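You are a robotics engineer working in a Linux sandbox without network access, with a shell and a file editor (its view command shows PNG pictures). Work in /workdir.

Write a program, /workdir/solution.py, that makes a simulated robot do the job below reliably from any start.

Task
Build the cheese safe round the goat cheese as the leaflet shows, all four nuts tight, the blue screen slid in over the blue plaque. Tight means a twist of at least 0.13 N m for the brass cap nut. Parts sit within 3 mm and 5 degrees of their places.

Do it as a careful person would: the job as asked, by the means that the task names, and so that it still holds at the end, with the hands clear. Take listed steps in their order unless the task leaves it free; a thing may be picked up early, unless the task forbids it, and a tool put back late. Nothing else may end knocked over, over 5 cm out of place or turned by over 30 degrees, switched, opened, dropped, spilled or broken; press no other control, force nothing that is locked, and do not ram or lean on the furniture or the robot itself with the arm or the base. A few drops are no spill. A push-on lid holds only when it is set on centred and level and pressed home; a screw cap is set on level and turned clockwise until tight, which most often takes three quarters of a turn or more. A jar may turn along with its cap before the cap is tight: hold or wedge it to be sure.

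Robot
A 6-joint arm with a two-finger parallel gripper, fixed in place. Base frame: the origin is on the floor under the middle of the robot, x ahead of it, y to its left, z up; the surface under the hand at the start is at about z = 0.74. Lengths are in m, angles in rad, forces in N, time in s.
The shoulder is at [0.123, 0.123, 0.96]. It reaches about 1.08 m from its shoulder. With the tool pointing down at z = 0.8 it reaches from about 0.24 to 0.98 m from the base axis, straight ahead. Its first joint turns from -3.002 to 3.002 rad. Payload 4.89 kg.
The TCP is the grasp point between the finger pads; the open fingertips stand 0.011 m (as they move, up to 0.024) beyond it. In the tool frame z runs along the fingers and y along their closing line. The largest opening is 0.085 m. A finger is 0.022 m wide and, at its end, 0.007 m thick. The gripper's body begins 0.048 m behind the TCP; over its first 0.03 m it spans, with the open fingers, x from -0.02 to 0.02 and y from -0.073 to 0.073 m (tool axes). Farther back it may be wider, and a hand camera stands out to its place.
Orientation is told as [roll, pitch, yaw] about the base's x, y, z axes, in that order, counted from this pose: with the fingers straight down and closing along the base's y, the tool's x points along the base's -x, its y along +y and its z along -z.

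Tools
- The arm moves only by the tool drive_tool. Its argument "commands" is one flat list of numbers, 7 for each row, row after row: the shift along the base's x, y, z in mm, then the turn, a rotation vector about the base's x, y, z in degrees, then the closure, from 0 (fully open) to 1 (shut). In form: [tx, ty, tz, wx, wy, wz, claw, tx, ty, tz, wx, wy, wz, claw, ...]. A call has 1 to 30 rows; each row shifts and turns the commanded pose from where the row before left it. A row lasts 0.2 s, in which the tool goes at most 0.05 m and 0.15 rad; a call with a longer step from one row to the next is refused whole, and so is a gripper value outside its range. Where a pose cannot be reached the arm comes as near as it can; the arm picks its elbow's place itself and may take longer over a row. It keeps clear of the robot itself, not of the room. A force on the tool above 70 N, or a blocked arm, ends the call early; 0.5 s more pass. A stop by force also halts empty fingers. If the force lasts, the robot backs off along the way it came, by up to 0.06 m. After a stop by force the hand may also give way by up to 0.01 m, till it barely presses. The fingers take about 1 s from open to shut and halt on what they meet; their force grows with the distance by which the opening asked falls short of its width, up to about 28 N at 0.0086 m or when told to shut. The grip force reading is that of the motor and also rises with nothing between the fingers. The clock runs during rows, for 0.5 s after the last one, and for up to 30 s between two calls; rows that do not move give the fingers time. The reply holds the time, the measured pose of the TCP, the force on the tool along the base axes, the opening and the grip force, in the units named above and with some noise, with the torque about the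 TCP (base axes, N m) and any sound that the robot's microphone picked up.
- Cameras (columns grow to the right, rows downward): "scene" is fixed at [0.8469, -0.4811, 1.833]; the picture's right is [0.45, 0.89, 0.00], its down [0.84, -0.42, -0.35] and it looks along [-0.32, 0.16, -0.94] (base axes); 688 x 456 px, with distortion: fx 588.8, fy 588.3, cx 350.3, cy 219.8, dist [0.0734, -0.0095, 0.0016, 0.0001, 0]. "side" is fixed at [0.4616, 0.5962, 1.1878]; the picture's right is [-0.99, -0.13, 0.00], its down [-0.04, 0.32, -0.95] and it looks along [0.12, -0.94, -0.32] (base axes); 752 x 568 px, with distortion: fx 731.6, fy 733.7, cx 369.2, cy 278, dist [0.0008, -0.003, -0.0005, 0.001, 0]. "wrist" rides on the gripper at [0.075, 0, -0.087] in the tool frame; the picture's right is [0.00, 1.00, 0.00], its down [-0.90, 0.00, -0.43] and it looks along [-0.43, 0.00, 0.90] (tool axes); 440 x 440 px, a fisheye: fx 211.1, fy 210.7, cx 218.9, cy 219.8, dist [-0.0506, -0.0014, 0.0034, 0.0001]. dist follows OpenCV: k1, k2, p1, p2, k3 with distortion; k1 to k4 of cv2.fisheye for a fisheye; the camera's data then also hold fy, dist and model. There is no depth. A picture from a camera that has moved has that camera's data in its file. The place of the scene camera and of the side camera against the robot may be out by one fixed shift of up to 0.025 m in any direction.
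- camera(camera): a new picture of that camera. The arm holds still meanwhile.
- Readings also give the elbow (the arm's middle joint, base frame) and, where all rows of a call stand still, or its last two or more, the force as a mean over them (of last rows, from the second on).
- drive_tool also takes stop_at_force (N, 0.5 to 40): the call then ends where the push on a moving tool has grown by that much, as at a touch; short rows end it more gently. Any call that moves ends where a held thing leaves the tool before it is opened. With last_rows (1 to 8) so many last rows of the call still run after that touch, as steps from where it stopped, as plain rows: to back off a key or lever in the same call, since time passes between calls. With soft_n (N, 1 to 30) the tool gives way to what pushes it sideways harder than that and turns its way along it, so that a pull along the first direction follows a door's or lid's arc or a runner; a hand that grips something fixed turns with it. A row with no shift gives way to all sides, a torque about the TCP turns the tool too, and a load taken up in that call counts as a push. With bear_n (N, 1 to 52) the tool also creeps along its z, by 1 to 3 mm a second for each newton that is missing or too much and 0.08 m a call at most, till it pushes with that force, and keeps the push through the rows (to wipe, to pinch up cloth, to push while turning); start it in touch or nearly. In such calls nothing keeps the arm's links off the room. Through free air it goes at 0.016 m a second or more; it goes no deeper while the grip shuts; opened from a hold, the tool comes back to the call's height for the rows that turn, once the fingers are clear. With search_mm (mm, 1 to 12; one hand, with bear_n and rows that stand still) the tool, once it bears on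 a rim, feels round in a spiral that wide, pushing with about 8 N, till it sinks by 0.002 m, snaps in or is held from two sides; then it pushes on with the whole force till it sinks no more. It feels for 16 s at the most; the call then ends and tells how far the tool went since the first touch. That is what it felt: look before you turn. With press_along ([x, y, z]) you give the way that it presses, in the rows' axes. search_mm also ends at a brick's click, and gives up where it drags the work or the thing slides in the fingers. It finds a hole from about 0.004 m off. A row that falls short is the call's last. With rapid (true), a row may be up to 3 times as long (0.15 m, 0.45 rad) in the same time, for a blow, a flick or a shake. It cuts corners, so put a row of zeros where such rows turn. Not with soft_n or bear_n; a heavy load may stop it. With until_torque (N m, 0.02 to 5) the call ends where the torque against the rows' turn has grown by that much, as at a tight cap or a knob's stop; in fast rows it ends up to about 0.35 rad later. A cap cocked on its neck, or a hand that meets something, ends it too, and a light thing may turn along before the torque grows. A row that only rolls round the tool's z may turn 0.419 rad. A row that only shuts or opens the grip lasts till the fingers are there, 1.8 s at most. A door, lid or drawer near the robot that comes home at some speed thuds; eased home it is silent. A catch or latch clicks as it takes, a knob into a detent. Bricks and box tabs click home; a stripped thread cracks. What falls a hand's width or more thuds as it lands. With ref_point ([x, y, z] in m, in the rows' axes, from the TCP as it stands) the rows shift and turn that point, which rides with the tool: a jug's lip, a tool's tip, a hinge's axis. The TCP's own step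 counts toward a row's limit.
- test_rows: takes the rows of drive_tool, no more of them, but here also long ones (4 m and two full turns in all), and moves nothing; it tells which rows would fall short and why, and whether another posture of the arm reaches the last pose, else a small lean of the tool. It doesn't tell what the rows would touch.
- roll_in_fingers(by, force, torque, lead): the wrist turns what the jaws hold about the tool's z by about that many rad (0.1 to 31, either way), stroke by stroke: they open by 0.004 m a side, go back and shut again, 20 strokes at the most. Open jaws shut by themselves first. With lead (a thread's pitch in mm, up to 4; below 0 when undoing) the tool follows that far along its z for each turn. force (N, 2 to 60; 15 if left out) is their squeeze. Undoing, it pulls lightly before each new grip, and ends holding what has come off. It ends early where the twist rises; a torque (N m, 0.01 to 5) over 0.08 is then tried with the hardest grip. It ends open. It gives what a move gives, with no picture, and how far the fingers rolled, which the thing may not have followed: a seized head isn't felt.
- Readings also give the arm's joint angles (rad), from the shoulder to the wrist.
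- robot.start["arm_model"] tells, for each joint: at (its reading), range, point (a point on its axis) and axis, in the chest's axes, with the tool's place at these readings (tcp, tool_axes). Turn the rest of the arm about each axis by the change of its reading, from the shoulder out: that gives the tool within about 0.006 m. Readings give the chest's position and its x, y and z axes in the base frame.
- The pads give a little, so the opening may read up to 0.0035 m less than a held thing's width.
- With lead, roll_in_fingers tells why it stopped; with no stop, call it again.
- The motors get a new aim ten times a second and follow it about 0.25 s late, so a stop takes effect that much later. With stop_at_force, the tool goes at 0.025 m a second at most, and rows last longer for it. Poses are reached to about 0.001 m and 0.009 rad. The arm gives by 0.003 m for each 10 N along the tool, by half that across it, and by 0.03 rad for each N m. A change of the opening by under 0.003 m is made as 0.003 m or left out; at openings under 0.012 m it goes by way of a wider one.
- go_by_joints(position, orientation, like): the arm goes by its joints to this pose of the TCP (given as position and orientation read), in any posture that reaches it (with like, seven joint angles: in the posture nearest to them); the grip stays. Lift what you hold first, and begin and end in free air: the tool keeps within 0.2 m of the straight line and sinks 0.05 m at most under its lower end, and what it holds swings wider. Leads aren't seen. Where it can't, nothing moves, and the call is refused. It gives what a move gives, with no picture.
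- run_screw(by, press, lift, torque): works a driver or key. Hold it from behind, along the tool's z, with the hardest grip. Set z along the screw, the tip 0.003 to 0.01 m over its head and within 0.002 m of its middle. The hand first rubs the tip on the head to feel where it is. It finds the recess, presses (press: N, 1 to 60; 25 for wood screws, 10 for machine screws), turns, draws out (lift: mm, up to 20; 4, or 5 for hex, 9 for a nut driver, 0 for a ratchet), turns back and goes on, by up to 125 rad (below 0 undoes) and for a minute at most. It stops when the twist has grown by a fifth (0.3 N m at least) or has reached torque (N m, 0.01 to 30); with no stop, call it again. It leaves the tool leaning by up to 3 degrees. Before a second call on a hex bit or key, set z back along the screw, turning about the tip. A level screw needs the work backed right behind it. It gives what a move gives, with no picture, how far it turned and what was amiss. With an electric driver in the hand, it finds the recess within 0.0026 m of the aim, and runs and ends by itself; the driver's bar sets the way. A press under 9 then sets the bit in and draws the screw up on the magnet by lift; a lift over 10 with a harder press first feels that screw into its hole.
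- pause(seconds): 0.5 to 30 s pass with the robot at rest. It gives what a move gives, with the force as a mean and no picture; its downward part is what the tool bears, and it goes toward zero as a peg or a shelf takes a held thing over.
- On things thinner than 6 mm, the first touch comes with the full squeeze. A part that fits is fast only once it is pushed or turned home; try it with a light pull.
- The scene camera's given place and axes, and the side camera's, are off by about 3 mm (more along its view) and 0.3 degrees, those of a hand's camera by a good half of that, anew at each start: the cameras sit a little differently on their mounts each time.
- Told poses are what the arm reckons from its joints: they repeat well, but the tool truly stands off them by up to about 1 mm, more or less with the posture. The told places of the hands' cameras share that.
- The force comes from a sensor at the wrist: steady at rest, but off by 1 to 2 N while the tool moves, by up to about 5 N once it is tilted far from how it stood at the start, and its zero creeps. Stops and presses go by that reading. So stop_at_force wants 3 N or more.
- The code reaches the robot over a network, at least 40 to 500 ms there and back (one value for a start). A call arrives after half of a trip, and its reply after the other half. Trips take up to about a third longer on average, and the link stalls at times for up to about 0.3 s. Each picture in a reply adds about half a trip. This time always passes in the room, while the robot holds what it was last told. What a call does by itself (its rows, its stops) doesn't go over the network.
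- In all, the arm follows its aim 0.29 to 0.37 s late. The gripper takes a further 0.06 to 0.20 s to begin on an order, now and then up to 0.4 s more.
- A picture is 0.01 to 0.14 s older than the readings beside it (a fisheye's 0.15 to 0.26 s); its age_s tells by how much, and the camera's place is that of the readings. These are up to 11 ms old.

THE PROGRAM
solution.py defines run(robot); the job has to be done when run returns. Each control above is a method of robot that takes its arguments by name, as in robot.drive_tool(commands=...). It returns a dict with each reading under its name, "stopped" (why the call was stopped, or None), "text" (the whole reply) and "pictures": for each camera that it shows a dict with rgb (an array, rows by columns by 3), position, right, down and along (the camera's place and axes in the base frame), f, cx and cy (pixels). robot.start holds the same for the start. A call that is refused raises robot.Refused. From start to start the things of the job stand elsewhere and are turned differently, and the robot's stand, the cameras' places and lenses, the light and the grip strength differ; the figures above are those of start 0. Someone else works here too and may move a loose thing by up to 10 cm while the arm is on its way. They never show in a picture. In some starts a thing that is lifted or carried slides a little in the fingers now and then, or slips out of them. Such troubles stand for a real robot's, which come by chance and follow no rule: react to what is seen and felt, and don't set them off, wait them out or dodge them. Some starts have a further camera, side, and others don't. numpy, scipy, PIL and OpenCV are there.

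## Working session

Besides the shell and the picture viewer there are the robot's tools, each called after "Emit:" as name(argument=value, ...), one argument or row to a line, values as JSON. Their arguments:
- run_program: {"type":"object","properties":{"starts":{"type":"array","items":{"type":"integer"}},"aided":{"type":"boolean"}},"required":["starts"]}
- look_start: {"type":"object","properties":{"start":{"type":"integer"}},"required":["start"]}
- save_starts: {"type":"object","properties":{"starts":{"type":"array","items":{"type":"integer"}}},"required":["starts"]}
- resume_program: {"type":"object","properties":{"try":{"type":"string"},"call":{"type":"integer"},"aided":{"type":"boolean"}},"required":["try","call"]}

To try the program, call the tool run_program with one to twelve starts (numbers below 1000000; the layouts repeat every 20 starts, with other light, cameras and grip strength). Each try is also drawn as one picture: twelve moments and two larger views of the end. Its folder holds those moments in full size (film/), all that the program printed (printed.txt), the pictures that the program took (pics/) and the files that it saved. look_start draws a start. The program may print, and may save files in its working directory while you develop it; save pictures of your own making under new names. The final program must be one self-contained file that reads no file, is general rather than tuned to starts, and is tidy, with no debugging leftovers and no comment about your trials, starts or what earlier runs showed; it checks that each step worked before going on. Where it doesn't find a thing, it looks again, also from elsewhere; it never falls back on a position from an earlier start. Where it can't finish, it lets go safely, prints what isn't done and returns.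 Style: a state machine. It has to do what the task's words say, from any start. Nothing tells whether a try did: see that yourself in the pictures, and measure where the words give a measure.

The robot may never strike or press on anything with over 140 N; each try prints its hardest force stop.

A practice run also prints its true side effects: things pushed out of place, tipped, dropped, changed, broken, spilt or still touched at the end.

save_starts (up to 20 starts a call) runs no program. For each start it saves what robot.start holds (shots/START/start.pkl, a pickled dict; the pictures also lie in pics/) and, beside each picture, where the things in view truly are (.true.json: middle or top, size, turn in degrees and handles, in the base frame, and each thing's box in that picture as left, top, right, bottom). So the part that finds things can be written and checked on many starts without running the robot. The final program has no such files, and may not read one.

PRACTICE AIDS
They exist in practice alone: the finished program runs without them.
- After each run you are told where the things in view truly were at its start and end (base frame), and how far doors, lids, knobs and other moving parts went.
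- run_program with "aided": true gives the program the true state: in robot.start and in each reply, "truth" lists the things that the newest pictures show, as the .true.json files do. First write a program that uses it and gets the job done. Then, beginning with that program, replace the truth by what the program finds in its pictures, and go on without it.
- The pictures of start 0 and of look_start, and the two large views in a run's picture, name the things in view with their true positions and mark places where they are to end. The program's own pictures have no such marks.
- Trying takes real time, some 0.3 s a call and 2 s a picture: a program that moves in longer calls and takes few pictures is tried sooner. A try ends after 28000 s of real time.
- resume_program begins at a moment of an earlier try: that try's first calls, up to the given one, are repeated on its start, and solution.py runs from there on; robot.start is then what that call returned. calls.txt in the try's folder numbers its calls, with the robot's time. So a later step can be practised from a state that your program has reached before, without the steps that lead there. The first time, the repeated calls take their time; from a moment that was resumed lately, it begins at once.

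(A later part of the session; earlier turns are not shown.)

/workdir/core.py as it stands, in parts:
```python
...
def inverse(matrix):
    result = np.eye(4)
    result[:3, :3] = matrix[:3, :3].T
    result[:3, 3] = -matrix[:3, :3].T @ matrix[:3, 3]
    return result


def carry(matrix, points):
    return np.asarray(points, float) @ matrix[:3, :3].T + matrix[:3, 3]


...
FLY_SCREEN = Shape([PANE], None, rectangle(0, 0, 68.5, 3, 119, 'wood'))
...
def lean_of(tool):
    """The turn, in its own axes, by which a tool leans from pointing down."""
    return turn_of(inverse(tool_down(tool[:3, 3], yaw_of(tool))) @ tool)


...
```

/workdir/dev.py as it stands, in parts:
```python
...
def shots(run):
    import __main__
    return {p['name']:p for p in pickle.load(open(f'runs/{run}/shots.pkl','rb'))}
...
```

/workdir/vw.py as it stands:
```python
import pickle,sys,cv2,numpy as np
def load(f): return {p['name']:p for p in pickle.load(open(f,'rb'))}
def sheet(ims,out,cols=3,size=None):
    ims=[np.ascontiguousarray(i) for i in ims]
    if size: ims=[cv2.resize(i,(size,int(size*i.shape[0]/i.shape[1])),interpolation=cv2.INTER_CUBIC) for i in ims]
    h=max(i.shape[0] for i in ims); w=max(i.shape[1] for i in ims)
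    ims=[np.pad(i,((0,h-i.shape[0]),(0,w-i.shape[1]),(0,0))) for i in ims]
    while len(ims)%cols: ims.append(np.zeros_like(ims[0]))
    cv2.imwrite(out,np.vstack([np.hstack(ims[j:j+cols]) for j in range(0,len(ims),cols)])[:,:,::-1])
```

```bash
cd /workdir && cat src/30_vision.py; cat devjob.py x6.py ev.sh t5.py
```

```text
# ---------------------------------------------------------------- pictures

CLIPPED = 249
CONTRASTS = {
    'dark': (-0.33, -0.33, -0.33),
    'pale': (0.33, 0.33, 0.33),
    'wood': (1.0, 0.0, -1.0),
    'straw': (-0.5, 1.0, -0.5),
    'brass': (0.6, 0.4, -1.0),
    'blue': (-1.0, 0.0, 1.0),
    'any': (0.0, 0.0, 0.0),
}


def within(values, low, high, soft):
    return np.clip(0.5 + np.minimum(values - low, high - values) / soft, 0, 1)


# Surfaces by brightness (the table's is 1) and the logarithms of red over green and green over blue.
SURFACES = {
    'light': lambda light, a, b: light,
    'table': lambda light, a, b: within(a, -0.05, 0.045, 0.03) * within(b, -0.06, 0.04, 0.03) * within(light, 0.45, 9, 0.1),
    'straw': lambda light, a, b: within(a, 0.03, 0.17, 0.04) * within(b, 0.31, 0.56, 0.06) * within(light, 0.5, 9, 0.1),
    'wood': lambda light, a, b: within(a, 0.09, 0.5, 0.05) * within(b - a, -0.06, 0.26, 0.08) * within(b, 0.14, 9, 0.06),
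    'oak': lambda light, a, b: within(a, 0.185, 0.5, 0.05) * within(b - a, -0.03, 0.26, 0.08) * within(light, 0.25, 9, 0.1),
    'base': lambda *colour: np.maximum(SURFACES['oak'](*colour), SURFACES['straw'](*colour)),
    'pine': lambda light, a, b: within(a, 0.09, 0.21, 0.04) * within(b - a, 0.01, 0.2, 0.06) * within(light, 0.55, 9, 0.15),
    'brass': lambda light, a, b: within(a, 0.05, 0.4, 0.05) * within(b - a, 0.4, 9, 0.16) * within(light, 0.25, 9, 0.1),
    'blue': lambda light, a, b: within(a + b, -9, -0.22, 0.15) * within(light, 0.08, 9, 0.04),
    'dark': lambda light, a, b: within(light, -9, 0.45, 0.15),
    'rind': lambda light, a, b: within(a, -0.01, 0.07, 0.03) * within(b, 0.035, 0.16, 0.03) * within(light, 0.6, 9, 0.1),
    'print': lambda light, a, b: np.maximum(within(a + b, 0.12, 9, 0.08), within(light, -9, 0.5, 0.1)),
}


def camera_of(picture):
    axes = np.array([picture['right'], picture['down'], picture['along']], float).T
    return pose(picture['position'], Rotation.from_matrix(axes).as_rotvec())


class View:
    """A picture of the hand camera, with the tool's pose and the fingers' opening."""

    def __init__(self, picture, tool, opening, mount=MOUNT, white=None):
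        self.lens = np.array([picture['f'], picture.get('fy', picture['f'])])
        self.middle = np.array([picture['cx'], picture['cy']])
        self.dist = picture['dist']
        self.tool, self.camera, self.maps = tool, tool @ mount, {}
        self.hand, self.things = [(gripper_shape(opening), tool)], []
        raw = np.asarray(picture['rgb'], np.float32)
        self.white, brightness = table_white(raw, white)
        self.rgb = raw / (self.white * brightness).astype(np.float32)
        self.clipped = raw > CLIPPED
        self.size = np.array(raw.shape[1::-1])

    @property
    def eye(self):
        return self.camera[:3, 3]

    def pixels(self, local):
        """The pixels of points given in the camera's frame."""
        k = self.dist
        radius = np.hypot(local[..., 0], local[..., 1]) + 1e-12
        angle = np.arctan2(radius, local[..., 2])
        square = np.minimum(angle, 1.6) ** 2
        gain = angle / radius * (1 + square * (k[0] + square * (k[1] + square * (k[2] + square * k[3]))))
        return local[..., :2] * gain[..., None] * self.lens + self.middle

    def project(self, points):
        return self.pixels(carry(inverse(self.camera), points))

    def rays(self, pixels):
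        """Where these pixels would lie in a pinhole camera of focal length 1."""
        flat = (np.reshape(pixels, (-1, 1, 2)) - self.middle) / self.lens
        return cv2.fisheye.undistortPoints(flat, np.eye(3), np.array(self.dist[:4], float)).astype(np.float32)

    def framed(self, pixels):
        return np.linalg.norm(pixels - (self.size - 1) / 2, axis=-1) < self.size[0] / 2 - 4

    def behind(self, things):
        """The same view, minding that these (shape, pose) pairs hide what lies behind them."""
        view = copy.copy(self)
        view.things = self.things + list(things)
        return view

    def sees(self, points):
        """Which points lie in the picture and are not hidden."""
        flat = np.reshape(points, (-1, 3))
        seen = self.framed(self.project(flat))
        for shape, where in self.hand + self.things:
            back = inverse(where)
            eye, local = carry(back, self.eye), carry(back, flat[seen])
            hidden = np.zeros(len(local), bool)
            for solid in shape.solids:
                hidden |= solid.hides(eye, local, 1.5 * MM)
            seen[np.flatnonzero(seen)[hidden]] = False
        return seen.reshape(np.shape(points)[:-1])

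    def colours(self, points):
        return sample(self.rgb, self.project(points))

    def clear(self):
        """The pixels that show the room, not the hand or what it holds."""
        grid = np.dstack(np.meshgrid(np.arange(self.size[0]), np.arange(self.size[1])))
        mask = self.framed(grid).astype(np.uint8)
        shares = np.linspace(0, 1, 7)[:, None, None]
        for shape, where in self.hand:
            for solid in shape.solids:
                points = solid.ends[:, 0] * shares + solid.ends[:, 1] * (1 - shares)
                pixels = self.project(carry(where, points.reshape(-1, 3)))
                cv2.fillConvexPoly(mask, cv2.convexHull(pixels.astype(np.int32)), 0)
        return cv2.erode(mask, np.ones((7, 7), np.uint8)).astype(np.float32)

    def creases(self):
        """For four directions, how near each pixel is to an edge across that direction; 0 on the hand."""
        smooth = cv2.GaussianBlur(np.log(self.rgb + 0.08), (0, 0), 0.8)
        down, right = np.gradient(smooth, axis=(0, 1))
        slopes = [np.linalg.norm(right * np.cos(angle) + down * np.sin(angle), axis=2) for angle in np.arange(4) * np.pi / 4]
        return [cv2.GaussianBlur((np.tanh(slope / 0.1) - 0.35).astype(np.float32) * self.clear, (0, 0), 1.0) for slope in slopes]

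    def map_of(self, kind):
        """For each pixel, how much it looks like this kind of surface, from 0 to 1. Overexposed colours are guessed."""
        if kind not in self.maps:
            red, green, blue = np.moveaxis(cv2.GaussianBlur(self.rgb, (0, 0), 0.7) + 0.02, 2, 0)
            a, b = np.log(red / green), np.log(green / blue)
            b = np.where(self.clipped[..., 1], np.maximum(1.25 * b, 0), b)
            a = np.where(self.clipped[..., 0], np.maximum(a, np.minimum(b / 2, 0.125)), a)
            self.maps[kind] = SURFACES[kind]((red + green + blue) / 3, a, b)
        return self.maps[kind]


def sample(image, pixels, how=cv2.INTER_LINEAR):
    flat = np.reshape(pixels, (-1, 2)).astype(np.float32)
    count = len(flat)
    grid = np.pad(flat, ((0, 1024 - count % 1024), (0, 0))).reshape(-1, 1024, 2)
    values = cv2.remap(image, grid[..., 0], grid[..., 1], how, borderMode=cv2.BORDER_REPLICATE)
    return values.reshape((-1,) + image.shape[2:])[:count].reshape(np.shape(pixels)[:-1] + image.shape[2:])


def table_white(raw, white=None):
    """The colour cast and the brightness of the pale table top in a picture."""
    pixels = cv2.blur(raw, (5, 5))[::3, ::3].reshape(-1, 3) + 1.0
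    shade = pixels / (1.0 if white is None else white)
    pale = (shade.max(axis=1) - shade.min(axis=1) < 0.2 * shade.max(axis=1)) & (shade.mean(axis=1) > 70)
    if pale.sum() < 50:
        return (np.ones(3) if white is None else white), 170.0
    pixels, lights = pixels[pale], pixels[pale].mean(axis=1)
    brightness = np.percentile(lights, 75)
    if white is None:
        table = pixels[lights > 0.82 * brightness]
        table = table[table.max(axis=1) <= max(CLIPPED, np.percentile(table.max(axis=1), 5))]
        white = np.median(table / table.mean(axis=1, keepdims=True), axis=0)
    return white, brightness


# ---------------------------------------------------------------- fitting shapes to edges

class Edges:
    """Points along the edges of a shape that a view should show, in the shape's frame."""

    def __init__(self, view, shape, where, spacing=2.5, hidden_too=False):
        self.view = view
        eye = carry(inverse(where), view.eye)
        lines = [(a, b, contrast, np.cross(UP, b - a), False) for a, b, contrast in shape.marks if eye[2] > a[2]]
        for solid in shape.solids if shape.contrast else ():
            middle = solid.points.mean(axis=0)
            for a, b in solid.outline(eye):
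                across = np.cross(b - a, a - eye)
                if min(a[2], b[2]) > shape.outline_from:
                    lines.append((a, b, shape.contrast, across * np.sign(across @ (middle - a)), True))
        rows = []
        for a, b, contrast, inward, is_outline in lines:
            length = np.linalg.norm(np.diff(view.project(carry(where, [a, b])), axis=0))
            count = int(np.clip(length / spacing + 0.5, 1, 60))
            trim = min(0.4, 1.5 / max(length, 1e-6)) if count > 2 else 0.0
            for share in trim + (1 - 2 * trim) * (np.arange(count) + 0.5) / count:
                rows.append([*(a + share * (b - a)), *unit(b - a), *unit(inward), *CONTRASTS[contrast], is_outline])
        rows = np.array(rows).reshape(-1, 13)
        points, inward, is_outline = rows[:, :3], rows[:, 6:9], rows[:, 12:] > 0
        keep = view.sees(carry(where, points)) | hidden_too
        outside = points - inward * 0.3 * MM
        probe = np.where(is_outline, eye + 3 * (outside - eye), points + UP * 0.3 * MM)
        for solid in shape.solids:
            keep &= ~solid.hides(eye, probe)
        rows = rows[keep]
        self.points, self.along, self.inward, self.contrast = rows[:, :3], rows[:, 3:6], rows[:, 6:9], rows[:, 9:12]

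    def lay(self, local):
        """The points' pixels and inward normals, with the shape at this pose in the camera's frame."""
        stack = np.array([self.points, self.points + self.along * 1e-4, self.points + self.inward * 1e-4])
        pixels, ahead, within = self.view.pixels(carry(local, stack))
        normals = unit((ahead - pixels)[:, ::-1] * (-1, 1))
        return pixels, normals * np.sign(np.sum(normals * (within - pixels), axis=1, keepdims=True))

    def steps(self, pixels, normals, offsets):
        """How strongly the picture steps the expected way at these offsets along the normals."""
        sideways = np.array([-1.0, 0.0, 1.0])[:, None, None, None] * (normals[:, ::-1] * (-1, 1))[:, None]
        places = pixels[:, None] + offsets[:, None] * normals[:, None] + sideways
        half = 0.75 * normals[:, None]
        change = (sample(self.view.rgb, places + half, cv2.INTER_CUBIC)
                  - sample(self.view.rgb, places - half, cv2.INTER_CUBIC)).mean(axis=0)
        signed = np.einsum('noc,nc->no', change, self.contrast)
        return np.where(self.contrast.any(axis=1)[:, None], signed, np.linalg.norm(change, axis=2) * 0.6)

    def match(self, local, reach):
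        """The nearest strong edge to each point: its pixel, the normal and a weight."""
        pixels, normals = self.lay(local)
        offsets = np.arange(-reach - 0.5, reach + 0.75, 0.5)
        steps = self.steps(pixels, normals, offsets)
        inner = steps[:, 1:-1]
        peaks = (inner >= steps[:, :-2]) & (inner > steps[:, 2:])
        ranking = np.where(peaks, inner, 0) * np.exp(-0.5 * (offsets[1:-1] / reach) ** 2)
        best, rows = ranking.argmax(axis=1) + 1, np.arange(len(pixels))
        before, top, after = steps[rows, best - 1], steps[rows, best], steps[rows, best + 1]
        fine = np.clip(0.5 * (before - after) / np.minimum(before - 2 * top + after, -1e-6), -0.5, 0.5)
        weights = np.clip((top - 0.015) / 0.05, 0, 1) * (ranking.max(axis=1) > 0)
        return pixels + (offsets[best] + 0.5 * fine)[:, None] * normals, normals, weights

    def score(self, local):
        """The mean evidence for the edges with the shape at this pose."""
        pixels, normals = self.lay(local)
        steps = self.steps(pixels, normals, np.array([-1.0, 0.0, 1.0])).max(axis=1)
        return np.mean(np.clip(steps / 0.12, -0.3, 1))


def adjust(edge_sets, locals_of, spreads, reaches=(5, 3, 2, 1.5), start=None):
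    """Fits parameters to edges.

    locals_of(values) gives each set's pose in its camera's frame; the values are drawn to zero as
    far as their spreads allow. Returns the values and the share of edge points that were met.
    """
    spreads = np.asarray(spreads, float)
    values = np.zeros(len(spreads)) if start is None else np.array(start, float)
    if sum(len(edges.points) for edges in edge_sets) < 6:
        return values, 0.0
    for reach in reaches:
        matches = [edges.match(local, reach) if len(edges.points) else None
                   for edges, local in zip(edge_sets, locals_of(values))]
        weights = np.concatenate([match[2] for match in matches if match])

        def misses(trial):
            return np.concatenate([np.sum((edges.view.pixels(carry(local, edges.points)) - match[0]) * match[1], axis=1)
                                   for edges, local, match in zip(edge_sets, locals_of(trial), matches) if match])

        errors = misses(values)
        slopes = np.array([(misses(values + step) - errors) / 1e-5 for step in np.eye(len(values)) * 1e-5]).T
        change = np.zeros(len(values))
        for scale in (0.6 * reach, 0.4 * reach, 0.3 * reach, 0.3 * reach):
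            trust = weights / (1 + ((errors + slopes @ change) / scale) ** 2) ** 2
            change = -np.linalg.solve(slopes.T @ (slopes * trust[:, None]) + np.diag(spreads ** -2),
                                      slopes.T @ (errors * trust) + values * spreads ** -2)
        values = values + change
    return values, np.mean((weights > 0.2) & (np.abs(misses(values)) < 1.0))


def resting(where, turn=0.3):
    """The spreads, in its own axes, of a thing that may slide and turn on a level top."""
    up = np.abs(where[2, :3])
    return np.concatenate([20 * MM * (1 - up), turn * up]) + 1e-6


def fit(view, shape, where, spreads=None, reaches=(5, 3, 2)):
    """Refines a pose by shifts along and turns about its own axes. Returns it with the share of edges met."""
    spreads, values = resting(where) if spreads is None else spreads, np.zeros(6)

    def moved(trial):
        return where @ pose(trial[:3], trial[3:])

    for stage in (reaches, (1.5, 1.5)):
        values, share = adjust([Edges(view, shape, moved(values))], lambda trial: [inverse(view.camera) @ moved(trial)],
                               spreads, stage, values)
    return moved(values), share


def fit_level(views, shape, rough):
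    """Refines the place and the heading of a large thing in several views. Returns its pose with the share of edges met."""
    values = np.zeros(3)

    def moved(trial):
        return rough @ level(trial[0], trial[1], 0, trial[2])

    for reaches in ((9, 7, 5, 3), (3, 2, 1.5)):
        values, share = adjust([Edges(view, shape, moved(values)) for view in views],
                               lambda trial: [inverse(view.camera) @ moved(trial) for view in views], (0.02, 0.02, 0.1), reaches, values)
    return moved(values), share


def evidence(view, shape, where):
    """How strongly a view shows the edges of a shape at this pose."""
    edges = Edges(view, shape, where)
    return edges.score(inverse(view.camera) @ where) if len(edges.points) > 5 else -1.0


def misfit(view, shape, where):
    """By how many pixels the edges of a shape at this pose miss those of a view, up to 1.5."""
    edges, local = Edges(view, shape, where, spacing=1.0), inverse(view.camera) @ where
    if len(edges.points) < 6:
        return 1.5
    matched, normals, weights = edges.match(local, 2)
    misses = np.abs(np.sum((matched - edges.lay(local)[0]) * normals, axis=1))
    return np.sqrt(np.mean(np.where(weights > 0.2, np.minimum(misses, 1.5), 1.5) ** 2))


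def calibrate(views, base):
    """The hand camera's pose on the tool and the base's pose, from views of it with the hand turned different ways."""
    def poses_of(values):
        return MOUNT @ pose(values[:3], values[3:6]), base @ level(*values[6:])

    spreads = [2 * MM] * 3 + [0.003] * 3 + [0.02, 0.02, 1.5 * MM, 0.2]
    values = np.zeros(len(spreads))
    for reaches in ((6, 4, 3), (2, 1.5, 1.5)):
        mount, where = poses_of(values)
        for view in views:
            view.camera = view.tool @ mount
        values, share = adjust([Edges(view, BASE, where) for view in views],
                               lambda trial: [inverse(view.tool @ poses_of(trial)[0]) @ poses_of(trial)[1] for view in views],
                               spreads, reaches, values)
    return *poses_of(values), share


STILL = (0.3 * MM, 0.2 * MM, 0.5 * MM, 0.002, 0.002, 0.002)
SINKING = (0.2 * MM, 0.2 * MM, 2 * MM, 0.002, 0.002, 0.002)
LOOSE = (3 * MM, 0.3 * MM, 5 * MM, 0.02, 0.05, 0.005)


def fit_held(view, shape, held, slack):
    """A held thing's pose in the tool's frame, given where it was last and how far it can slide.

    A straight slide is believed readily, any other change only where the picture speaks clearly for it.
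    """
    still, score = settle_held(view, shape, held, STILL)
    sunk, sunk_score = scan_held(view, shape, held, slack)
    moved, moved_score = search_held(view, shape, held, slack)
    if moved_score > max(score, sunk_score) + 0.1:
        return moved
    return sunk if sunk_score > max(0.7, score - 0.03) else still


def slid(held, values):
    return pose(values[:3], values[3:]) @ held


def settle_held(view, shape, held, spreads):
    """Refines a held thing's pose in the tool's frame. Returns it with the evidence for its edges."""
    local = inverse(view.camera) @ view.tool
    edges = Edges(view, shape, view.tool @ held)
    if len(edges.points) < 6:
        return held, 0.0
    values, _ = adjust([edges], lambda trial: [local @ slid(held, trial)], spreads, (2.5, 1.5, 1.5))
    return slid(held, values), edges.score(local @ slid(held, values))


def scan_held(view, shape, held, slack):
    """How far a held thing has slid straight up or down. Returns its pose in the tool's frame with the evidence for its edges."""
    local = inverse(view.camera) @ view.tool
    edges = Edges(view, shape, view.tool @ held, hidden_too=True)
    options = [shifted(held, -view.tool[2, :3] * slide) for slide in np.arange(-16 * MM, slack, MM)]
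    return settle_held(view, shape, max(options, key=lambda option: edges.score(local @ option)), SINKING)


def search_held(view, shape, held, slack):
    """Where a held thing has slid and turned to. Returns its pose in the tool's frame with the evidence for its edges."""
    local = inverse(view.camera) @ view.tool
    edges = Edges(view, shape, view.tool @ held, spacing=4, hidden_too=True)
    normals = edges.lay(local @ held)[1]
    directions = np.round(np.arctan2(normals[:, 1], normals[:, 0]) / (np.pi / 4)).astype(int) % 4
    points = carry(held, edges.points)

    def scores(trials):
        moved = np.einsum('tij,pj->tpi', Rotation.from_rotvec(trials[:, 3:]).as_matrix(), points) + trials[:, None, :3]
        pixels = view.pixels(carry(local, moved))
        return sum(sample(view.creases[k], pixels[:, directions == k]).sum(axis=1) for k in np.unique(directions))

    random = np.random.default_rng(0)
    spreads = np.array([5 * MM, 0.2 * MM, 0, 0.02, 0.08, 0.003])
    trials = random.normal(size=(5000, 6)) * spreads
    trials[:, :3] -= random.uniform(-8 * MM, slack, (len(trials), 1)) * view.tool[2, :3]
    spreads[2] = 6 * MM
    for shrink in (0.25, 0.12, 0.06):
        best = trials[np.argsort(-scores(trials))[:60]]
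        trials = np.vstack([best, np.repeat(best, 25, axis=0) + random.normal(size=(1500, 6)) * spreads * shrink])
    best = trials[np.argsort(-scores(trials))[[0, 5, 20]]]
    return max((settle_held(view, shape, slid(held, values), LOOSE) for values in best), key=lambda pair: pair[1])
def tp(x): return level(x['centre'][0],x['centre'][1],x['foot_top_z'][0],x['yaw']*DEG)
TRUE={'post':'grooved post','cheese':'dry goat cheese','fly screen':'fly screen','roof':'slotted roof board','nut':'brass cap nut','blue screen':'blue sliding screen'}
def six(m): return 'None' if m is None else '(%.1f %.1f %.1f | %.0f %.0f %.0f)'%(*(m[:3,3]*1000),*(turn_of(m)*1000))
_fit=fit; SH=[]
def fit(*a,**k):
    r=_fit(*a,**k); SH.append(round(float(r[1]),2)); return r
class DevJob(Job):
    def step(s,state):
        R=s.arm.robot; R.tag=state.name+':'+(s.part.name if s.part else '')
        R.log('==',R.tag,'call',R.n,'t %.0f'%s.arm.reading['time'])
        s.dump(state); s.cur=state.name
        return super().step(state)
    def retry(s,state,reason):
        s.arm.robot.log('   RETRY',s.part and s.part.name,s.cur,'->',state.name,'#%d'%s.arm.robot.n,reason)
        if 'none is seen' in str(reason):
            s.misses=getattr(s,'misses',0)+1
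            if s.misses%2==0:
                s.arm.robot.log('   SKIP',s.part.name); k=s.open_seats(s.part)[0]; s.fitted[s.part][k]=s.part.seats[k]; s.setbacks=0; return State.CHOOSE
        if s.held is not None and state is State.RECOVER and not s.holding():
            R=s.arm.robot; R.log('   DROP',s.part.name,'from',(s.arm.told@s.held)[:3,3]*1000-(0,0,740),'origin',s.where[:2,3]*1000,'base',s.base[:2,3]*1000,'t %.1f'%(s.arm.reading['time']-s.t0))
            R.camera(camera='scene'); R.log('   NOW',[(x['centre'],x['tilt']) for x in R.truth if x['name']==TRUE[s.part.name] and (x['tilt']>3 or np.linalg.norm(x['centre'][:2]-s.arm.told[:2,3])<0.06)])
        return super().retry(state,reason)
    def dump(s,state):
        d={k:v for k,v in s.__dict__.items() if k not in('arm','camera','part','loose','fitted')}
        d['cam']={k:v for k,v in s.camera.__dict__.items() if k!='arm'}
        d['_']=(state.name,ORDER.index(s.part) if s.part else None,[s.loose[p] for p in ORDER],[s.fitted[p] for p in ORDER],s.arm.aim,s.arm.closure)
        s.arm.robot.states.setdefault(s.arm.robot.n,pickle.dumps(d))
    def restore(s,b):
        d=pickle.loads(b); state,part,loose,fitted,s.arm.aim,s.arm.closure=d.pop('_'); s.camera.__dict__.update(d.pop('cam')); s.__dict__.update(d)
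        s.part=None if part is None else ORDER[part]; s.loose=dict(zip(ORDER,loose)); s.fitted=dict(zip(ORDER,fitted)); return State[state]
    def look(s):
        v=super().look(); R=s.arm.robot
        R.shots[-1].update(tool=v.tool,mount=s.camera.mount,white=s.camera.white,gripped=s.gripped,base=s.base,held=s.held,where=s.where,seat=s.seat,aim=s.arm.aim,part=s.part and s.part.name,floor=s.floor,fitted=[dict(s.fitted[p]) for p in ORDER],loose=[list(s.loose[p]) for p in ORDER],rack=s.rack,leaflet=s.leaflet)
        if s.held is not None:
            c=carry(v.tool@s.held,s.part.shape.middle); x=s.true_part(c)
            if x is not None and isinstance(s.part,FlyScreen):
                e=v.tool[:3,:3].T@(x['centre']-c)*1000
                if np.abs(e).max()>2.5: R.log('   SCREEN OFF #%d'%R.n,e,x['tilt'])
        return v
    def true_part(s,near):
        c=[x for x in s.arm.robot.truth if x['name']==TRUE[s.part.name]]
        return min(c,key=lambda x:np.linalg.norm(np.subtract(x['centre'],near))) if c else None
    def check_hold(s,v):
        R=s.arm.robot; g=s.held; r=super().check_hold(v)
        c=carry(v.tool@s.held,s.part.shape.middle); x=s.true_part(c); s.te=None if x is None else (v.tool[:3,:3].T@(x['centre']-c)*1000,x['tilt'])
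        ch=s.held@inverse(g); sl=np.linalg.norm(ch[:3,3])>0.002 or np.linalg.norm(turn_of(ch))>0.015
        if sl or (x is not None and np.abs(s.te[0]).max()>2.5 and not isinstance(s.part,FlyScreen)): R.log('   SLID' if sl else '   MISS',s.part.name,s.cur,'#%d'%R.n,six(ch),r,'true-est',s.te)
        return r
    def done(s,seat):
        if s.part.name==STOP: s.arm.robot.log('   NOTE done',s.part.name); super().done(seat); return State.END if not s.open_seats(s.part) else State.CHOOSE
        return super().done(seat)
    def track_safe(s,v):
        b0=s.base; r=super().track_safe(v); R=s.arm.robot
        x=[x for x in R.truth if x['name']=='cheese safe base']
        R.log('   track #%d'%R.n,SH[-1],(inverse(b0)@s.base)[:3,3]*1000,'true-est',(np.array(x[0]['centre'][:2])-s.base[:2,3])*1000 if x else None)
        return r
    def lower(s):
        r=super().lower(); s.arm.robot.log('   lower',s.part.name,'%.1f'%s.height()); return r
    def seen_at(s,v):
        part,seat=s.part,s.seat; SH.clear(); r=super().seen_at(v); x=s.true_part(carry(s.base@seat,part.shape.middle))
        s.arm.robot.log('   seen',part.name,'#%d'%s.arm.robot.n,SH,six(r),'true',x and (carry(inverse(s.base@seat),x['centre'])-part.shape.middle)*1000); return r
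    def lift(s):
        s.t0=s.arm.reading['time']; return super().lift()
    def survey(s):
        r=super().survey(); s.arm.robot.log('   stock',[len(s.loose[p]) for p in ORDER],s.leaflet is not None); return r
    def plan(s,ways):
        r=super().plan(ways)
        if r and (s.seat is None or abs(lean_of(s.hold)[1])>0.3): s.arm.robot.log('   plan',s.part.name,'hold x %.0f lean %.0f'%(s.hold[0,3]*1000,np.degrees(lean_of(s.hold)[1])),s.slot)
        return r
    def way_to_edge(s):
        fr=super().way_to_edge(); x=s.true_part(s.part.middle(s.where)); f=lambda f:(np.r_[(inverse(s.table)@f)[:2,3]*1000,np.degrees(yaw_of(inverse(s.table)@f))]).round()
        s.arm.robot.log('   NOTE drag',len(fr),f(fr[0]),f(fr[-1]),'tilt %.0f'%np.degrees(tilt_of(s.where)),'true-est',x and ((x['centre']-s.part.middle(s.where))*1000,x['tilt'])); return fr
    def grasp(s):
        x=s.true_part(s.part.middle(s.where))
        if x is not None and (not is_upright(s.where) or x['tilt']>3): s.arm.robot.log('   NOTE lying true-est',(x['centre']-s.part.middle(s.where))*1000,x['tilt'],x['yaw'],'%.0f'%np.degrees(yaw_of(s.where)))
        return super().grasp()
    def travel(s,goal):
        key=s.part and (s.part.name,len(s.fitted[s.part]))
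        if s.cur=='ALIGN' and key in INJECT and key not in s.__dict__.setdefault('injected',[]):
            s.injected.append(key); poses=s.arm.route(goal,s.cruising_height()); f=INJECT[key]
            if f is None: f=np.random.default_rng(int(s.base[0,3]*1e5)+len(s.injected)).uniform(0.1,0.75)
            s.arm.follow(poses[:max(1,int(f*len(poses)))]); s.arm.grip((s.part.width+8)*MM); s.arm.robot.pause(seconds=1); raise Setback('injected drop')
        super().travel(goal)
INJECT={}; STOP=None; PATIENCE=70
def run(robot):
    R=Rec(robot); R.states={}
    job=DevJob(R); state=State.FIND_BASE
    if RESUME:
        R.n=RESUME[1]; state=job.restore(pickle.load(open('/workdir/runs/%s/states.pkl'%RESUME[0],'rb'))[R.n])
    try:
        while state is not State.END: state=job.step(state)
    finally:
        R.save(); pickle.dump(R.states,open('states.pkl','wb'))
INJECT={('fly screen',0):None,('fly screen',2):None,('blue screen',0):None}; PATIENCE=40
#!/bin/bash
for d in "$@"; do echo "#### $d"; grep -E '^   (RETRY|SLID|MISS|DROP|NOW|SKIP|SCREEN|plan|stock|NOTE)|heard|Traceback|Error' runs/$d/log.txt | sed 's/array//; s/true-est/te/; s/ \+/ /g; s/the commanded.*//' | awk '{k=$1 $2 $3 $4; if(k==p && ($1=="RETRY"||$1=="SCREEN")) n++; else n=0; p=k; if(n<2) print}' | cut -c1-${W:-150}; done
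from dev import *
import core
class R: 
    start={'orientation':[0,0,0],'position':[0.6,0,1]}
def load_job(run,call):
    d=pickle.loads(pickle.load(open(f'runs/{run}/states.pkl','rb'))[call]); s=Job(R)
    state,part,loose,fitted,s.arm.aim,s.arm.closure=d.pop('_'); s.camera.__dict__.update(d.pop('cam')); s.__dict__.update(d)
    s.part=None if part is None else ORDER[part]; s.loose=dict(zip(ORDER,loose)); s.fitted=dict(zip(ORDER,fitted)); return s
if __name__=='__main__':
  st=pickle.load(open('runs/025_start17/states.pkl','rb')); print([k for k in st if 430<k<445])
  for c in (438,441):
    j=load_job('025_start17',c); t=j.arm.aim; d=distances(links_of(t),j.obstacles()); print(c,six(t),np.degrees(lean_of(t)),(d*1000).round(0),(links_of(t)[6]*1000).round(0),(links_of(t)[-1]*1000).round(0))
```

```bash
cd /workdir && cat s1.py s2.py dev.py | head -90; ls runs | tail -30; grep -n "==\|RETRY" runs/037_start18/log.txt | sed -n 40,110p
```

```text
from dev import *
import sys
S=pickle.load(open(sys.argv[1]+'/shots.pkl','rb'))
if len(sys.argv)==2: print(' '.join(p['name']+':'+p['tag'].replace(' ','_')[-14:] for p in S)); sys.exit()
S={p['name']:p for p in S}
ims=[]
for a in sys.argv[3:]:
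    n,*c=a.split(':'); im=S[n]['rgb']
    if c: x0,y0,x1,y1=map(int,c[0].split(',')); im=im[y0:y1,x0:x1]
    ims.append(im)
cols=int(sys.argv[2]); sheet(ims,'v/a.png',cols,1320//cols)
from dev import *
import sys
ims=[]
for a in sys.argv[2:]:
    r,n=a.split(':'); S=shots(r); k=min(S,key=lambda k:abs(int(k)-int(n))); im=np.ascontiguousarray(S[k]['rgb']).copy()
    cv2.putText(im,f'{r[-3:]}:{k}',(2,14),0,0.5,(255,255,0),1); ims.append(im)
cols=int(sys.argv[1]); sheet(ims,'v/a.png',cols,1500//cols)
import pickle,cv2,numpy as np,time
from core import *
from vw import load,sheet
def overlay(view,items,scale=3,crop=None):
    im=np.clip(view.rgb*190,0,255).astype(np.uint8)
    im=cv2.resize(im,None,fx=scale,fy=scale,interpolation=cv2.INTER_CUBIC)
    allp=[]
    for shape,where in items:
        e=Edges(view,shape,where)
        if not len(e.points): continue
        px,n=e.lay(inverse(view.camera)@where); allp.append(px)
        for p in px: cv2.circle(im,tuple(np.round((p+0.5)*scale-0.5).astype(int).tolist()),1,(0,255,0),-1)
    if crop and allp:
        p=np.vstack(allp); lo=np.maximum((p.min(0)-crop)*scale,0).astype(int); hi=((p.max(0)+crop)*scale).astype(int)
        im=im[lo[1]:hi[1],lo[0]:hi[0]]
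    return im
def things(S):
    seen=[]
    for p in S.values():
        for x in p['read'].get('truth',[]):
            if not any(x['name']==y['name'] and np.linalg.norm(np.subtract(x['centre'],y['centre']))<0.003 for y in seen): seen.append(x)
    return seen
def tp(x,z=None): return level(x['centre'][0],x['centre'][1],x['foot_top_z'][0] if z is None else z,x['yaw']*DEG)
def shots(run):
    import __main__
    return {p['name']:p for p in pickle.load(open(f'runs/{run}/shots.pkl','rb'))}
def view_of(p): return View(p,p['tool'] if 'tool' in p else camera_of(p)@inverse(MOUNT),p['width'],p.get('mount',MOUNT),p.get('white'))
def six(m): return '(%.1f %.1f %.1f | %.1f %.1f %.1f)'%(*(m[:3,3]*1000),*(turn_of(m)*1000))
np.set_printoptions(suppress=True,linewidth=200,precision=2)
027_start18
027_start19
027_start3
027_start4
031_start102
032_start100
032_start1019
032_start1036
032_start1047
032_start106
032_start107
032_start108
032_start109
032_start110
032_start16
032_start18
032_start19
033_start18
034_start18
035_start18
036_start5000
036_start5001
037_start18
038_start203
038_start205
038_start207
038_start208
038_start210
038_start215
039_start15
```

```bash
cd /workdir && grep -n "==\|RETRY" runs/036_start5000/log.txt | grep -i "screen" | head -60; python3 s1.py runs/036_start5000 | tr ' ' '\n' | grep -i screen | tr '\n' ' '; ls runs/036_start5000
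```

```text
calls.txt
film
film.png
pics
printed.txt
solution.pygrep: runs/036_start5000/log.txt: No such file or directory
Traceback (most recent call last):
  File "/workdir/s1.py", line 3, in <module>
    S=pickle.load(open(sys.argv[1]+'/shots.pkl','rb'))
                  ~~~~^^^^^^^^^^^^^^^^^^^^^^^^^^^^^^^
FileNotFoundError: [Errno 2] No such file or directory: 'runs/036_start5000/shots.pkl'
```

```bash
cd /workdir && grep -n "==\|RETRY" runs/032_start106/log.txt | grep -i "screen" | head -50; python3 s1.py runs/032_start106 | tr ' ' '\n' | grep -i screen | tr '\n' ' '
```

```text
194:== LOCATE:fly screen call 152 t 312
196:== APPROACH:fly screen call 154 t 315
199:== GRASP:fly screen call 157 t 320
201:== LIFT:fly screen call 159 t 322
203:== ALIGN:fly screen call 161 t 324
209:== SLIDE_IN:fly screen call 166 t 334
215:== RELEASE:fly screen call 170 t 350
218:== VERIFY:fly screen call 172 t 354
222:== CHOOSE:fly screen call 174 t 356
223:== LOCATE:fly screen call 174 t 356
225:== APPROACH:fly screen call 176 t 359
228:== GRASP:fly screen call 179 t 364
230:== LIFT:fly screen call 181 t 366
232:== ALIGN:fly screen call 183 t 368
242:== SLIDE_IN:fly screen call 192 t 385
248:== RELEASE:fly screen call 196 t 400
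251:== VERIFY:fly screen call 198 t 404
255:== CHOOSE:fly screen call 200 t 406
256:== LOCATE:fly screen call 200 t 406
258:== APPROACH:fly screen call 202 t 410
262:== GRASP:fly screen call 205 t 416
264:== LIFT:fly screen call 207 t 418
266:   RETRY fly screen LIFT -> PARK #209 it has to be gripped anew
267:== PARK:fly screen call 209 t 420
272:== SQUARE_UP:fly screen call 213 t 432
274:== GRASP:fly screen call 214 t 434
276:== LIFT:fly screen call 216 t 436
278:== ALIGN:fly screen call 218 t 438
286:== SLIDE_IN:fly screen call 225 t 453
292:== RELEASE:fly screen call 229 t 468
295:== VERIFY:fly screen call 231 t 472
299:== CHOOSE:fly screen call 233 t 474
490:== LOCATE:blue screen call 388 t 1338
492:== APPROACH:blue screen call 390 t 1342
495:== GRASP:blue screen call 393 t 1346
497:== LIFT:blue screen call 395 t 1348
499:== ALIGN:blue screen call 397 t 1350
505:== SLIDE_IN:blue screen call 402 t 1361
511:== RELEASE:blue screen call 406 t 1378
514:== VERIFY:blue screen call 408 t 1382
518:== CHOOSE:blue screen call 410 t 1384
154:ATE:fly_screen 156:ACH:fly_screen 159:ASP:fly_screen 161:IFT:fly_screen 163:IGN:fly_screen 166:IGN:fly_screen 174:IFY:fly_screen 176:ATE:fly_screen 178:ACH:fly_screen 181:ASP:fly_screen 183:IFT:fly_screen 185:IGN:fly_screen 188:IGN:fly_screen 200:IFY:fly_screen 202:ATE:fly_screen 204:ACH:fly_screen 207:ASP:fly_screen 209:IFT:fly_screen 216:ASP:fly_screen 218:IFT:fly_screen 220:IGN:fly_screen 223:IGN:fly_screen 233:IFY:fly_screen 390:TE:blue_screen 392:CH:blue_screen 395:SP:blue_screen 397:FT:blue_screen 399:GN:blue_screen 402:GN:blue_screen 410:FY:blue_screen 
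```

```bash
cd /workdir && python3 s2.py 3 032_start106:202 032_start106:204 032_start106:209 032_start106:216 032_start106:218 032_start106:390
```

```text
(no output)
```

View /workdir/v/a.png

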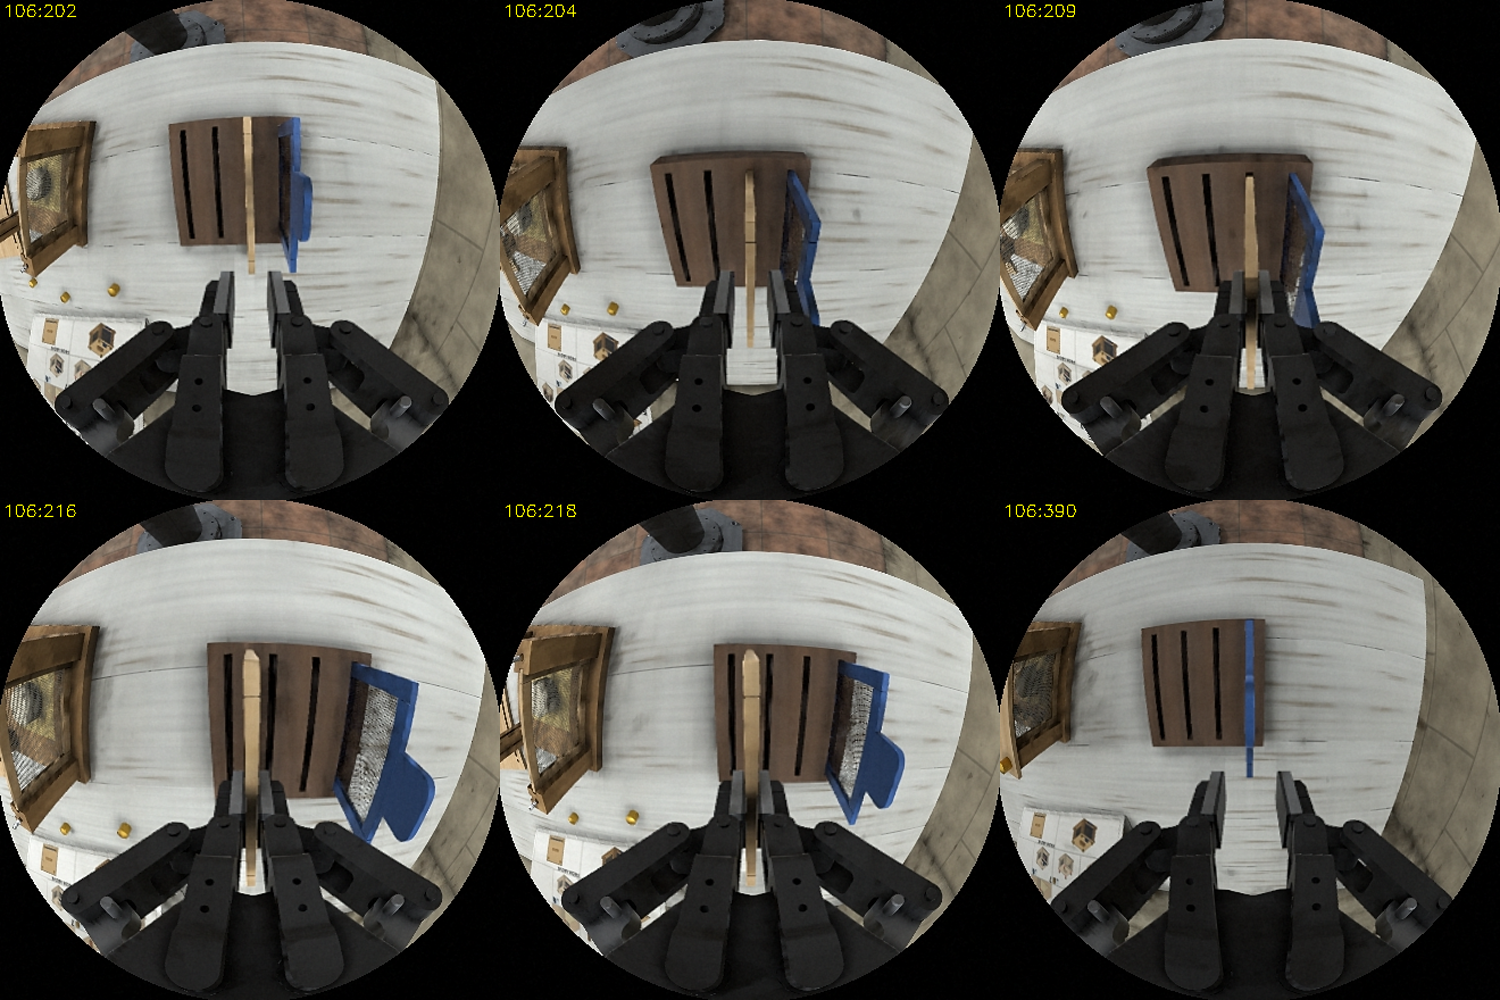

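```bash
cd /workdir && cat > t32.py <<'E'
from dev import *
import glob,os
for r in sorted(glob.glob('runs/0[23]*')):
    if not os.path.exists(r+'/shots.pkl'): continue
    S=list(shots(r[5:]).values())
    for i,p in enumerate(S):
        if p['tag']=='LIFT:fly screen' and p.get('held') is not None and abs(inverse(p['held'])[0,3])>0.02:
            out=[]
            for q in S[i-1:i+3]:
                if q.get('held') is None and q.get('where') is None: continue
                c=carry(q['tool']@q['held'] if q.get('held') is not None else q['where'],FLY_SCREEN.middle)
                xs=[x for x in q['read'].get('truth',[]) if x['name']=='fly screen']
                if not xs: continue
                x=min(xs,key=lambda x:np.linalg.norm(np.subtract(x['centre'],c)))
                out.append('%s %s tilt %.1f'%(q['tag'][:4],(q['tool'][:3,:3].T@(x['centre']-c)*1000).round(1),x['tilt']))
            print(r[5:],p['name'],'lean %.0f'%np.degrees(lean_of(inverse(p['held']))[1]),' | '.join(out))
E
python3 t32.py | cut -c1-200
```

```text
020_start10 214 lean -0 GRAS [-0.6  0.5 -1.1] tilt 0.0 | LIFT [-0.2  0.4 -0.9] tilt 0.0 | ALIG [-0.1 -0.5 -1.1] tilt 0.0 | ALIG [-0.7 -0.  -1. ] tilt 0.0
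020_start11 195 lean -0 GRAS [-0.7  0.8  0. ] tilt 0.0 | LIFT [-0.7  0.3  0.5] tilt 0.0 | ALIG [-0.7 -0.   0.1] tilt 0.0 | ALIG [-0.7 -0.1  0.8] tilt 0.0
020_start4 206 lean 0 GRAS [-1.  -0.  -1.7] tilt 0.0 | LIFT [-1.2  0.3 -1.7] tilt 0.0 | ALIG [0.6 0.5 2.2] tilt 4.0 | ALIG [ 0.8 -0.3  1.7] tilt 4.0
020_start5 203 lean 0 GRAS [-0.5  0.1 -0.6] tilt 0.0 | LIFT [-0.1  0.1 -0.7] tilt 0.0 | ALIG [ 0.4 -0.1 -0.3] tilt 0.0 | ALIG [ 0.5  0.7 -0.2] tilt 0.0
020_start6 210 lean 0 GRAS [ 0.2  0.3 -0.5] tilt 0.0 | LIFT [ 0.4 -0.1 -0.2] tilt 0.0 | ALIG [-0.1 -0.2 -0.3] tilt 0.0 | ALIG [-0.  0. -0.] tilt 0.0
020_start7 203 lean -0 GRAS [-0.3  0.5 -0.2] tilt 0.0 | LIFT [-0.3  0.   0.3] tilt 0.0 | ALIG [-0.4  0.3  0.1] tilt 0.0 | ALIG [-0.7 -0.1 -0.6] tilt 0.0
020_start8 198 lean -0 GRAS [-0.5 -0.5 -0.2] tilt 0.0 | LIFT [-0.7 -0.6  0.3] tilt 0.0 | ALIG [0.7 0.3 0.1] tilt 0.0 | ALIG [0.9 1.  0.1] tilt 0.0
020_start9 210 lean -0 GRAS [ 0.1  0.3 -1.5] tilt 0.0 | LIFT [ 0.2  0.5 -0.7] tilt 0.0 | ALIG [-0.4 -0.4 -1.1] tilt 0.0 | ALIG [-0.9  0.5 -0.7] tilt 0.0
023_start17 314 lean -0 GRAS [-0.4  1.4 -1.4] tilt 0.0 | LIFT [-0.1  0.4 -0.7] tilt 0.0 | ALIG [2.7 0.6 3. ] tilt 4.0 | ALIG [2.5 0.7 2.6] tilt 4.0
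025_start17 314 lean 0 GRAS [-0.6 -0.  -1.4] tilt 0.0 | LIFT [-0.9  1.2 -0.7] tilt 0.0 | SQUA [-1.1  0.4 -1.4] tilt 0.0 | GRAS [-0.5  0.3 -1.4] tilt 0.0
026_start17 291 lean -0 GRAS [-0.1  0.1 -1.3] tilt 0.0 | LIFT [ 0.1  1.1 -1.3] tilt 0.0 | SQUA [ 0.3  0.9 -1.3] tilt 0.0 | GRAS [ 0.2  0.8 -1.3] tilt 0.0
027_start1 280 lean -0 GRAS [ 0.6 -0.4 -0.4] tilt 0.0 | LIFT [-0.3  0.5  0.3] tilt 0.0 | SQUA [-0.9  2.3 -0.5] tilt 3.0 | GRAS [-9.8 -0.6 -0.6] tilt 1.0
027_start100 260 lean -0 GRAS [ 0.1 -0.1 -1.9] tilt 0.0 | LIFT [ 0.2 -0.5 -1.7] tilt 0.0 | SQUA [-0.7  3.2 -1.9] tilt 2.0 | GRAS [-8.8  0.4 -1.9] tilt 0.0
027_start101 261 lean -0 GRAS [-0.3  0.9 -1.3] tilt 0.0 | LIFT [-0.5  0.5 -0.7] tilt 0.0 | SQUA [-0.4  0.6 -1.3] tilt 0.0 | GRAS [-0.6 -0.  -1.3] tilt 0.0
027_start102 233 lean -0 GRAS [-0.5  1.2 -1.6] tilt 0.0 | LIFT [ 0.2  0.  -1.4] tilt 0.0 | SQUA [-0.3 -0.1 -1.6] tilt 0.0 | GRAS [ 1.6 -0.3 -1.5] tilt 0.0
027_start103 200 lean -0 GRAS [-0.2  0.  -1.1] tilt 0.0 | LIFT [ 0.1  0.4 -0.6] tilt 0.0 | SQUA [-0.  -2.8 -1.2] tilt 2.0 | GRAS [-0.  -0.3 -1.2] tilt 0.0
027_start104 234 lean 0 GRAS [ 0.1 -0.8  0.9] tilt 0.0 | LIFT [-0.3  0.1  7.9] tilt 2.0 | SQUA [-1.   0.2  0.8] tilt 0.0 | GRAS [-0.2 -0.7  0.8] tilt 0.0
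027_start105 233 lean -0 GRAS [-1.3 -0.7 -1.2] tilt 0.0 | LIFT [-0.3 -0.1 -0.5] tilt 0.0 | SQUA [-1.  -0.8 -1.2] tilt 0.0 | GRAS [-0.8 -0.1 -1.2] tilt 0.0
027_start16 221 lean 0 GRAS [ 0.7  0.6 -2.8] tilt 0.0 | LIFT [ 0.8 -0.  -2.5] tilt 0.0 | SQUA [-0.3  2.9 -2.8] tilt 3.0 | GRAS [-11.7   0.3  -2.8] tilt 0.0
027_start18 197 lean 0 GRAS [-0.   0.1 -1.1] tilt 0.0 | LIFT [-0.   0.4 -1. ] tilt 0.0 | SQUA [ 0.1  2.5 -1.1] tilt 2.0 | GRAS [-8.6  0.  -1.1] tilt 0.0
027_start19 238 lean -0 GRAS [ 0.4 -0.6 -1. ] tilt 0.0 | LIFT [ 0.5  0.1 -0.9] tilt 0.0 | SQUA [-0.6  2.4 -1. ] tilt 3.0 | GRAS [-7.1  0.  -1. ] tilt 0.0
027_start3 245 lean -0 GRAS [ 0.1 -1.2 -0.9] tilt 0.0 | LIFT [ 0.2 -1.3 -0.2] tilt 0.0 | SQUA [-1.2 -0.7 -1. ] tilt 0.0 | GRAS [-0.  -0.5 -1. ] tilt 0.0
027_start4 239 lean 0 GRAS [-0.1 -0.2 -1.7] tilt 0.0 | LIFT [-0.1  0.1 -1.9] tilt 0.0 | SQUA [-0.5 -0.5 -1.8] tilt 1.0 | GRAS [-0.3 -0.9 -1.7] tilt 0.0
031_start102 259 lean -0 GRAS [-0.5  0.2 -1.6] tilt 0.0 | LIFT [-0.9  0.6 -1.5] tilt 0.0 | GRAS [-1.9 -0.7 -1.6] tilt 0.0 | LIFT [-0.   0.5 -1.3] tilt 0.0
032_start100 242 lean -0 GRAS [ 0.4  0.3 -1.8] tilt 0.0 | LIFT [ 0.3 -0.3 -1. ] tilt 0.0 | GRAS [ 0.5  0.5 -1.9] tilt 0.0 | LIFT [ 0.1  0.6 -1.6] tilt 0.0
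032_start1019 212 lean 0 GRAS [ 0.4 -0.7 -1.4] tilt 0.0 | LIFT [ 0.2 -0.7 -0.8] tilt 0.0 | GRAS [-0.3  0.1 -1.5] tilt 0.0 | LIFT [-0.  -0.2 -1. ] tilt 0.0
032_start1036 233 lean 0 GRAS [-0.1 -0.2  0.5] tilt 0.0 | LIFT [-0.3 -0.3  0.6] tilt 0.0 | GRAS [-0.4  1.   0.4] tilt 0.0 | LIFT [-0.3  0.   1.5] tilt 0.0
032_start1047 206 lean 0 GRAS [-0.9  0.  -0.9] tilt 0.0 | LIFT [-1.   0.3 -1.1] tilt 0.0 | GRAS [-1.5 -0.3 -0.9] tilt 0.0 | LIFT [ 0.5  0.1 -0.9] tilt 0.0
032_start106 209 lean -12 GRAS [ 0.4 -0.3 -0.5] tilt 0.0 | LIFT [ 0.3 -0.1  0.1] tilt 0.0 | GRAS [ 0.1  0.3 -0.4] tilt 0.0 | LIFT [-0.  -0.3 -0.2] tilt 0.0
032_start107 208 lean -0 GRAS [-0.   0.1 -1.5] tilt 0.0 | LIFT [ 0.4  0.5 -1.4] tilt 0.0 | GRAS [-0.3 -0.3 -1.5] tilt 0.0 | LIFT [ 0.4  0.  -0.8] tilt 0.0
032_start108 268 lean -0 GRAS [ 0.3  0.7 -1.9] tilt 0.0 | LIFT [ 0.3 -0.2 -2. ] tilt 0.0 | GRAS [ 0.8  0.7 -1.9] tilt 0.0 | LIFT [ 0.7 -0.5 -1.2] tilt 0.0
032_start109 200 lean -0 GRAS [0.8 0.1 0. ] tilt 0.0 | LIFT [0.6 0.7 0.6] tilt 0.0 | GRAS [-0.   0.3 -0. ] tilt 0.0 | LIFT [0.7 0.7 0.6] tilt 0.0
032_start110 226 lean -0 GRAS [ 0.   0.8 -1.7] tilt 0.0 | LIFT [ 0.  -0.4 -1.2] tilt 0.0 | GRAS [-0.5 -0.7 -1.6] tilt 0.0 | LIFT [-0.1  0.  -1.7] tilt 0.0
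032_start16 187 lean -0 GRAS [-0.8 -0.  -2.9] tilt 0.0 | LIFT [-1.2  0.5 -3.1] tilt 0.0 | GRAS [-1.2  0.3 -2.8] tilt 0.0 | LIFT [ 0.3  0.4 -2.1] tilt 0.0
032_start18 225 lean 0 GRAS [-0.4  0.5 -1. ] tilt 0.0 | LIFT [-0.6  0.2 -1.1] tilt 0.0 | GRAS [-0.3  0.8 -1.1] tilt 0.0 | LIFT [ 0.  -0.2 -0.7] tilt 0.0
032_start19 231 lean -12 GRAS [ 0.4 -0.5 -1. ] tilt 0.0 | LIFT [ 0.9  0.2 -0.2] tilt 0.0 | GRAS [ 1.2  0.6 -1. ] tilt 0.0 | LIFT [ 0.5  0.4 -0.7] tilt 0.0
037_start18 283 lean -12 GRAS [-0.2  0.6 -0.7] tilt 90.0 | LIFT [-0.7  0.  -0.6] tilt 90.0 | GRAS [-0.7 -0.9 -1.1] tilt 180.0 | LIFT [-0.3  0.4 -0.4] tilt 180.0
038_start203 235 lean -0 GRAS [-0.5  0.2 -1.4] tilt 0.0 | LIFT [-0.9  0.2 -1.1] tilt 0.0 | GRAS [-0.6 -1.5 -1.4] tilt 0.0 | LIFT [ 0.4 -0.1 -1.2] tilt 0.0
038_start205 329 lean 0 GRAS [-0.7 -0.3 -0.7] tilt 0.0 | LIFT [-1.1 -0.1 -0.8] tilt 0.0 | GRAS [-0.9  1.3 -0.9] tilt 0.0 | LIFT [-0.5 -0.  -0.5] tilt 0.0
038_start207 272 lean 0 GRAS [ 0.1  0.1 -2.1] tilt 0.0 | LIFT [ 0.2 -0.  -2.2] tilt 0.0 | GRAS [-0.6  0.1 -2.2] tilt 0.0
038_start208 337 lean 0 GRAS [-0.3 -0.6 -1.6] tilt 0.0 | LIFT [-0.2 -0.5 -2.1] tilt 0.0 | GRAS [-0.8 -0.9 -1.6] tilt 0.0 | LIFT [-0.1 -0.1 -1.3] tilt 0.0
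038_start215 261 lean 0 GRAS [ 0.5 -0.4 -0.4] tilt 0.0 | LIFT [ 0.3 -0.5 -0.5] tilt 0.0 | GRAS [ 0.9  0.3 -0.5] tilt 0.0 | LIFT [0.4 0.4 0. ] tilt 0.0
```

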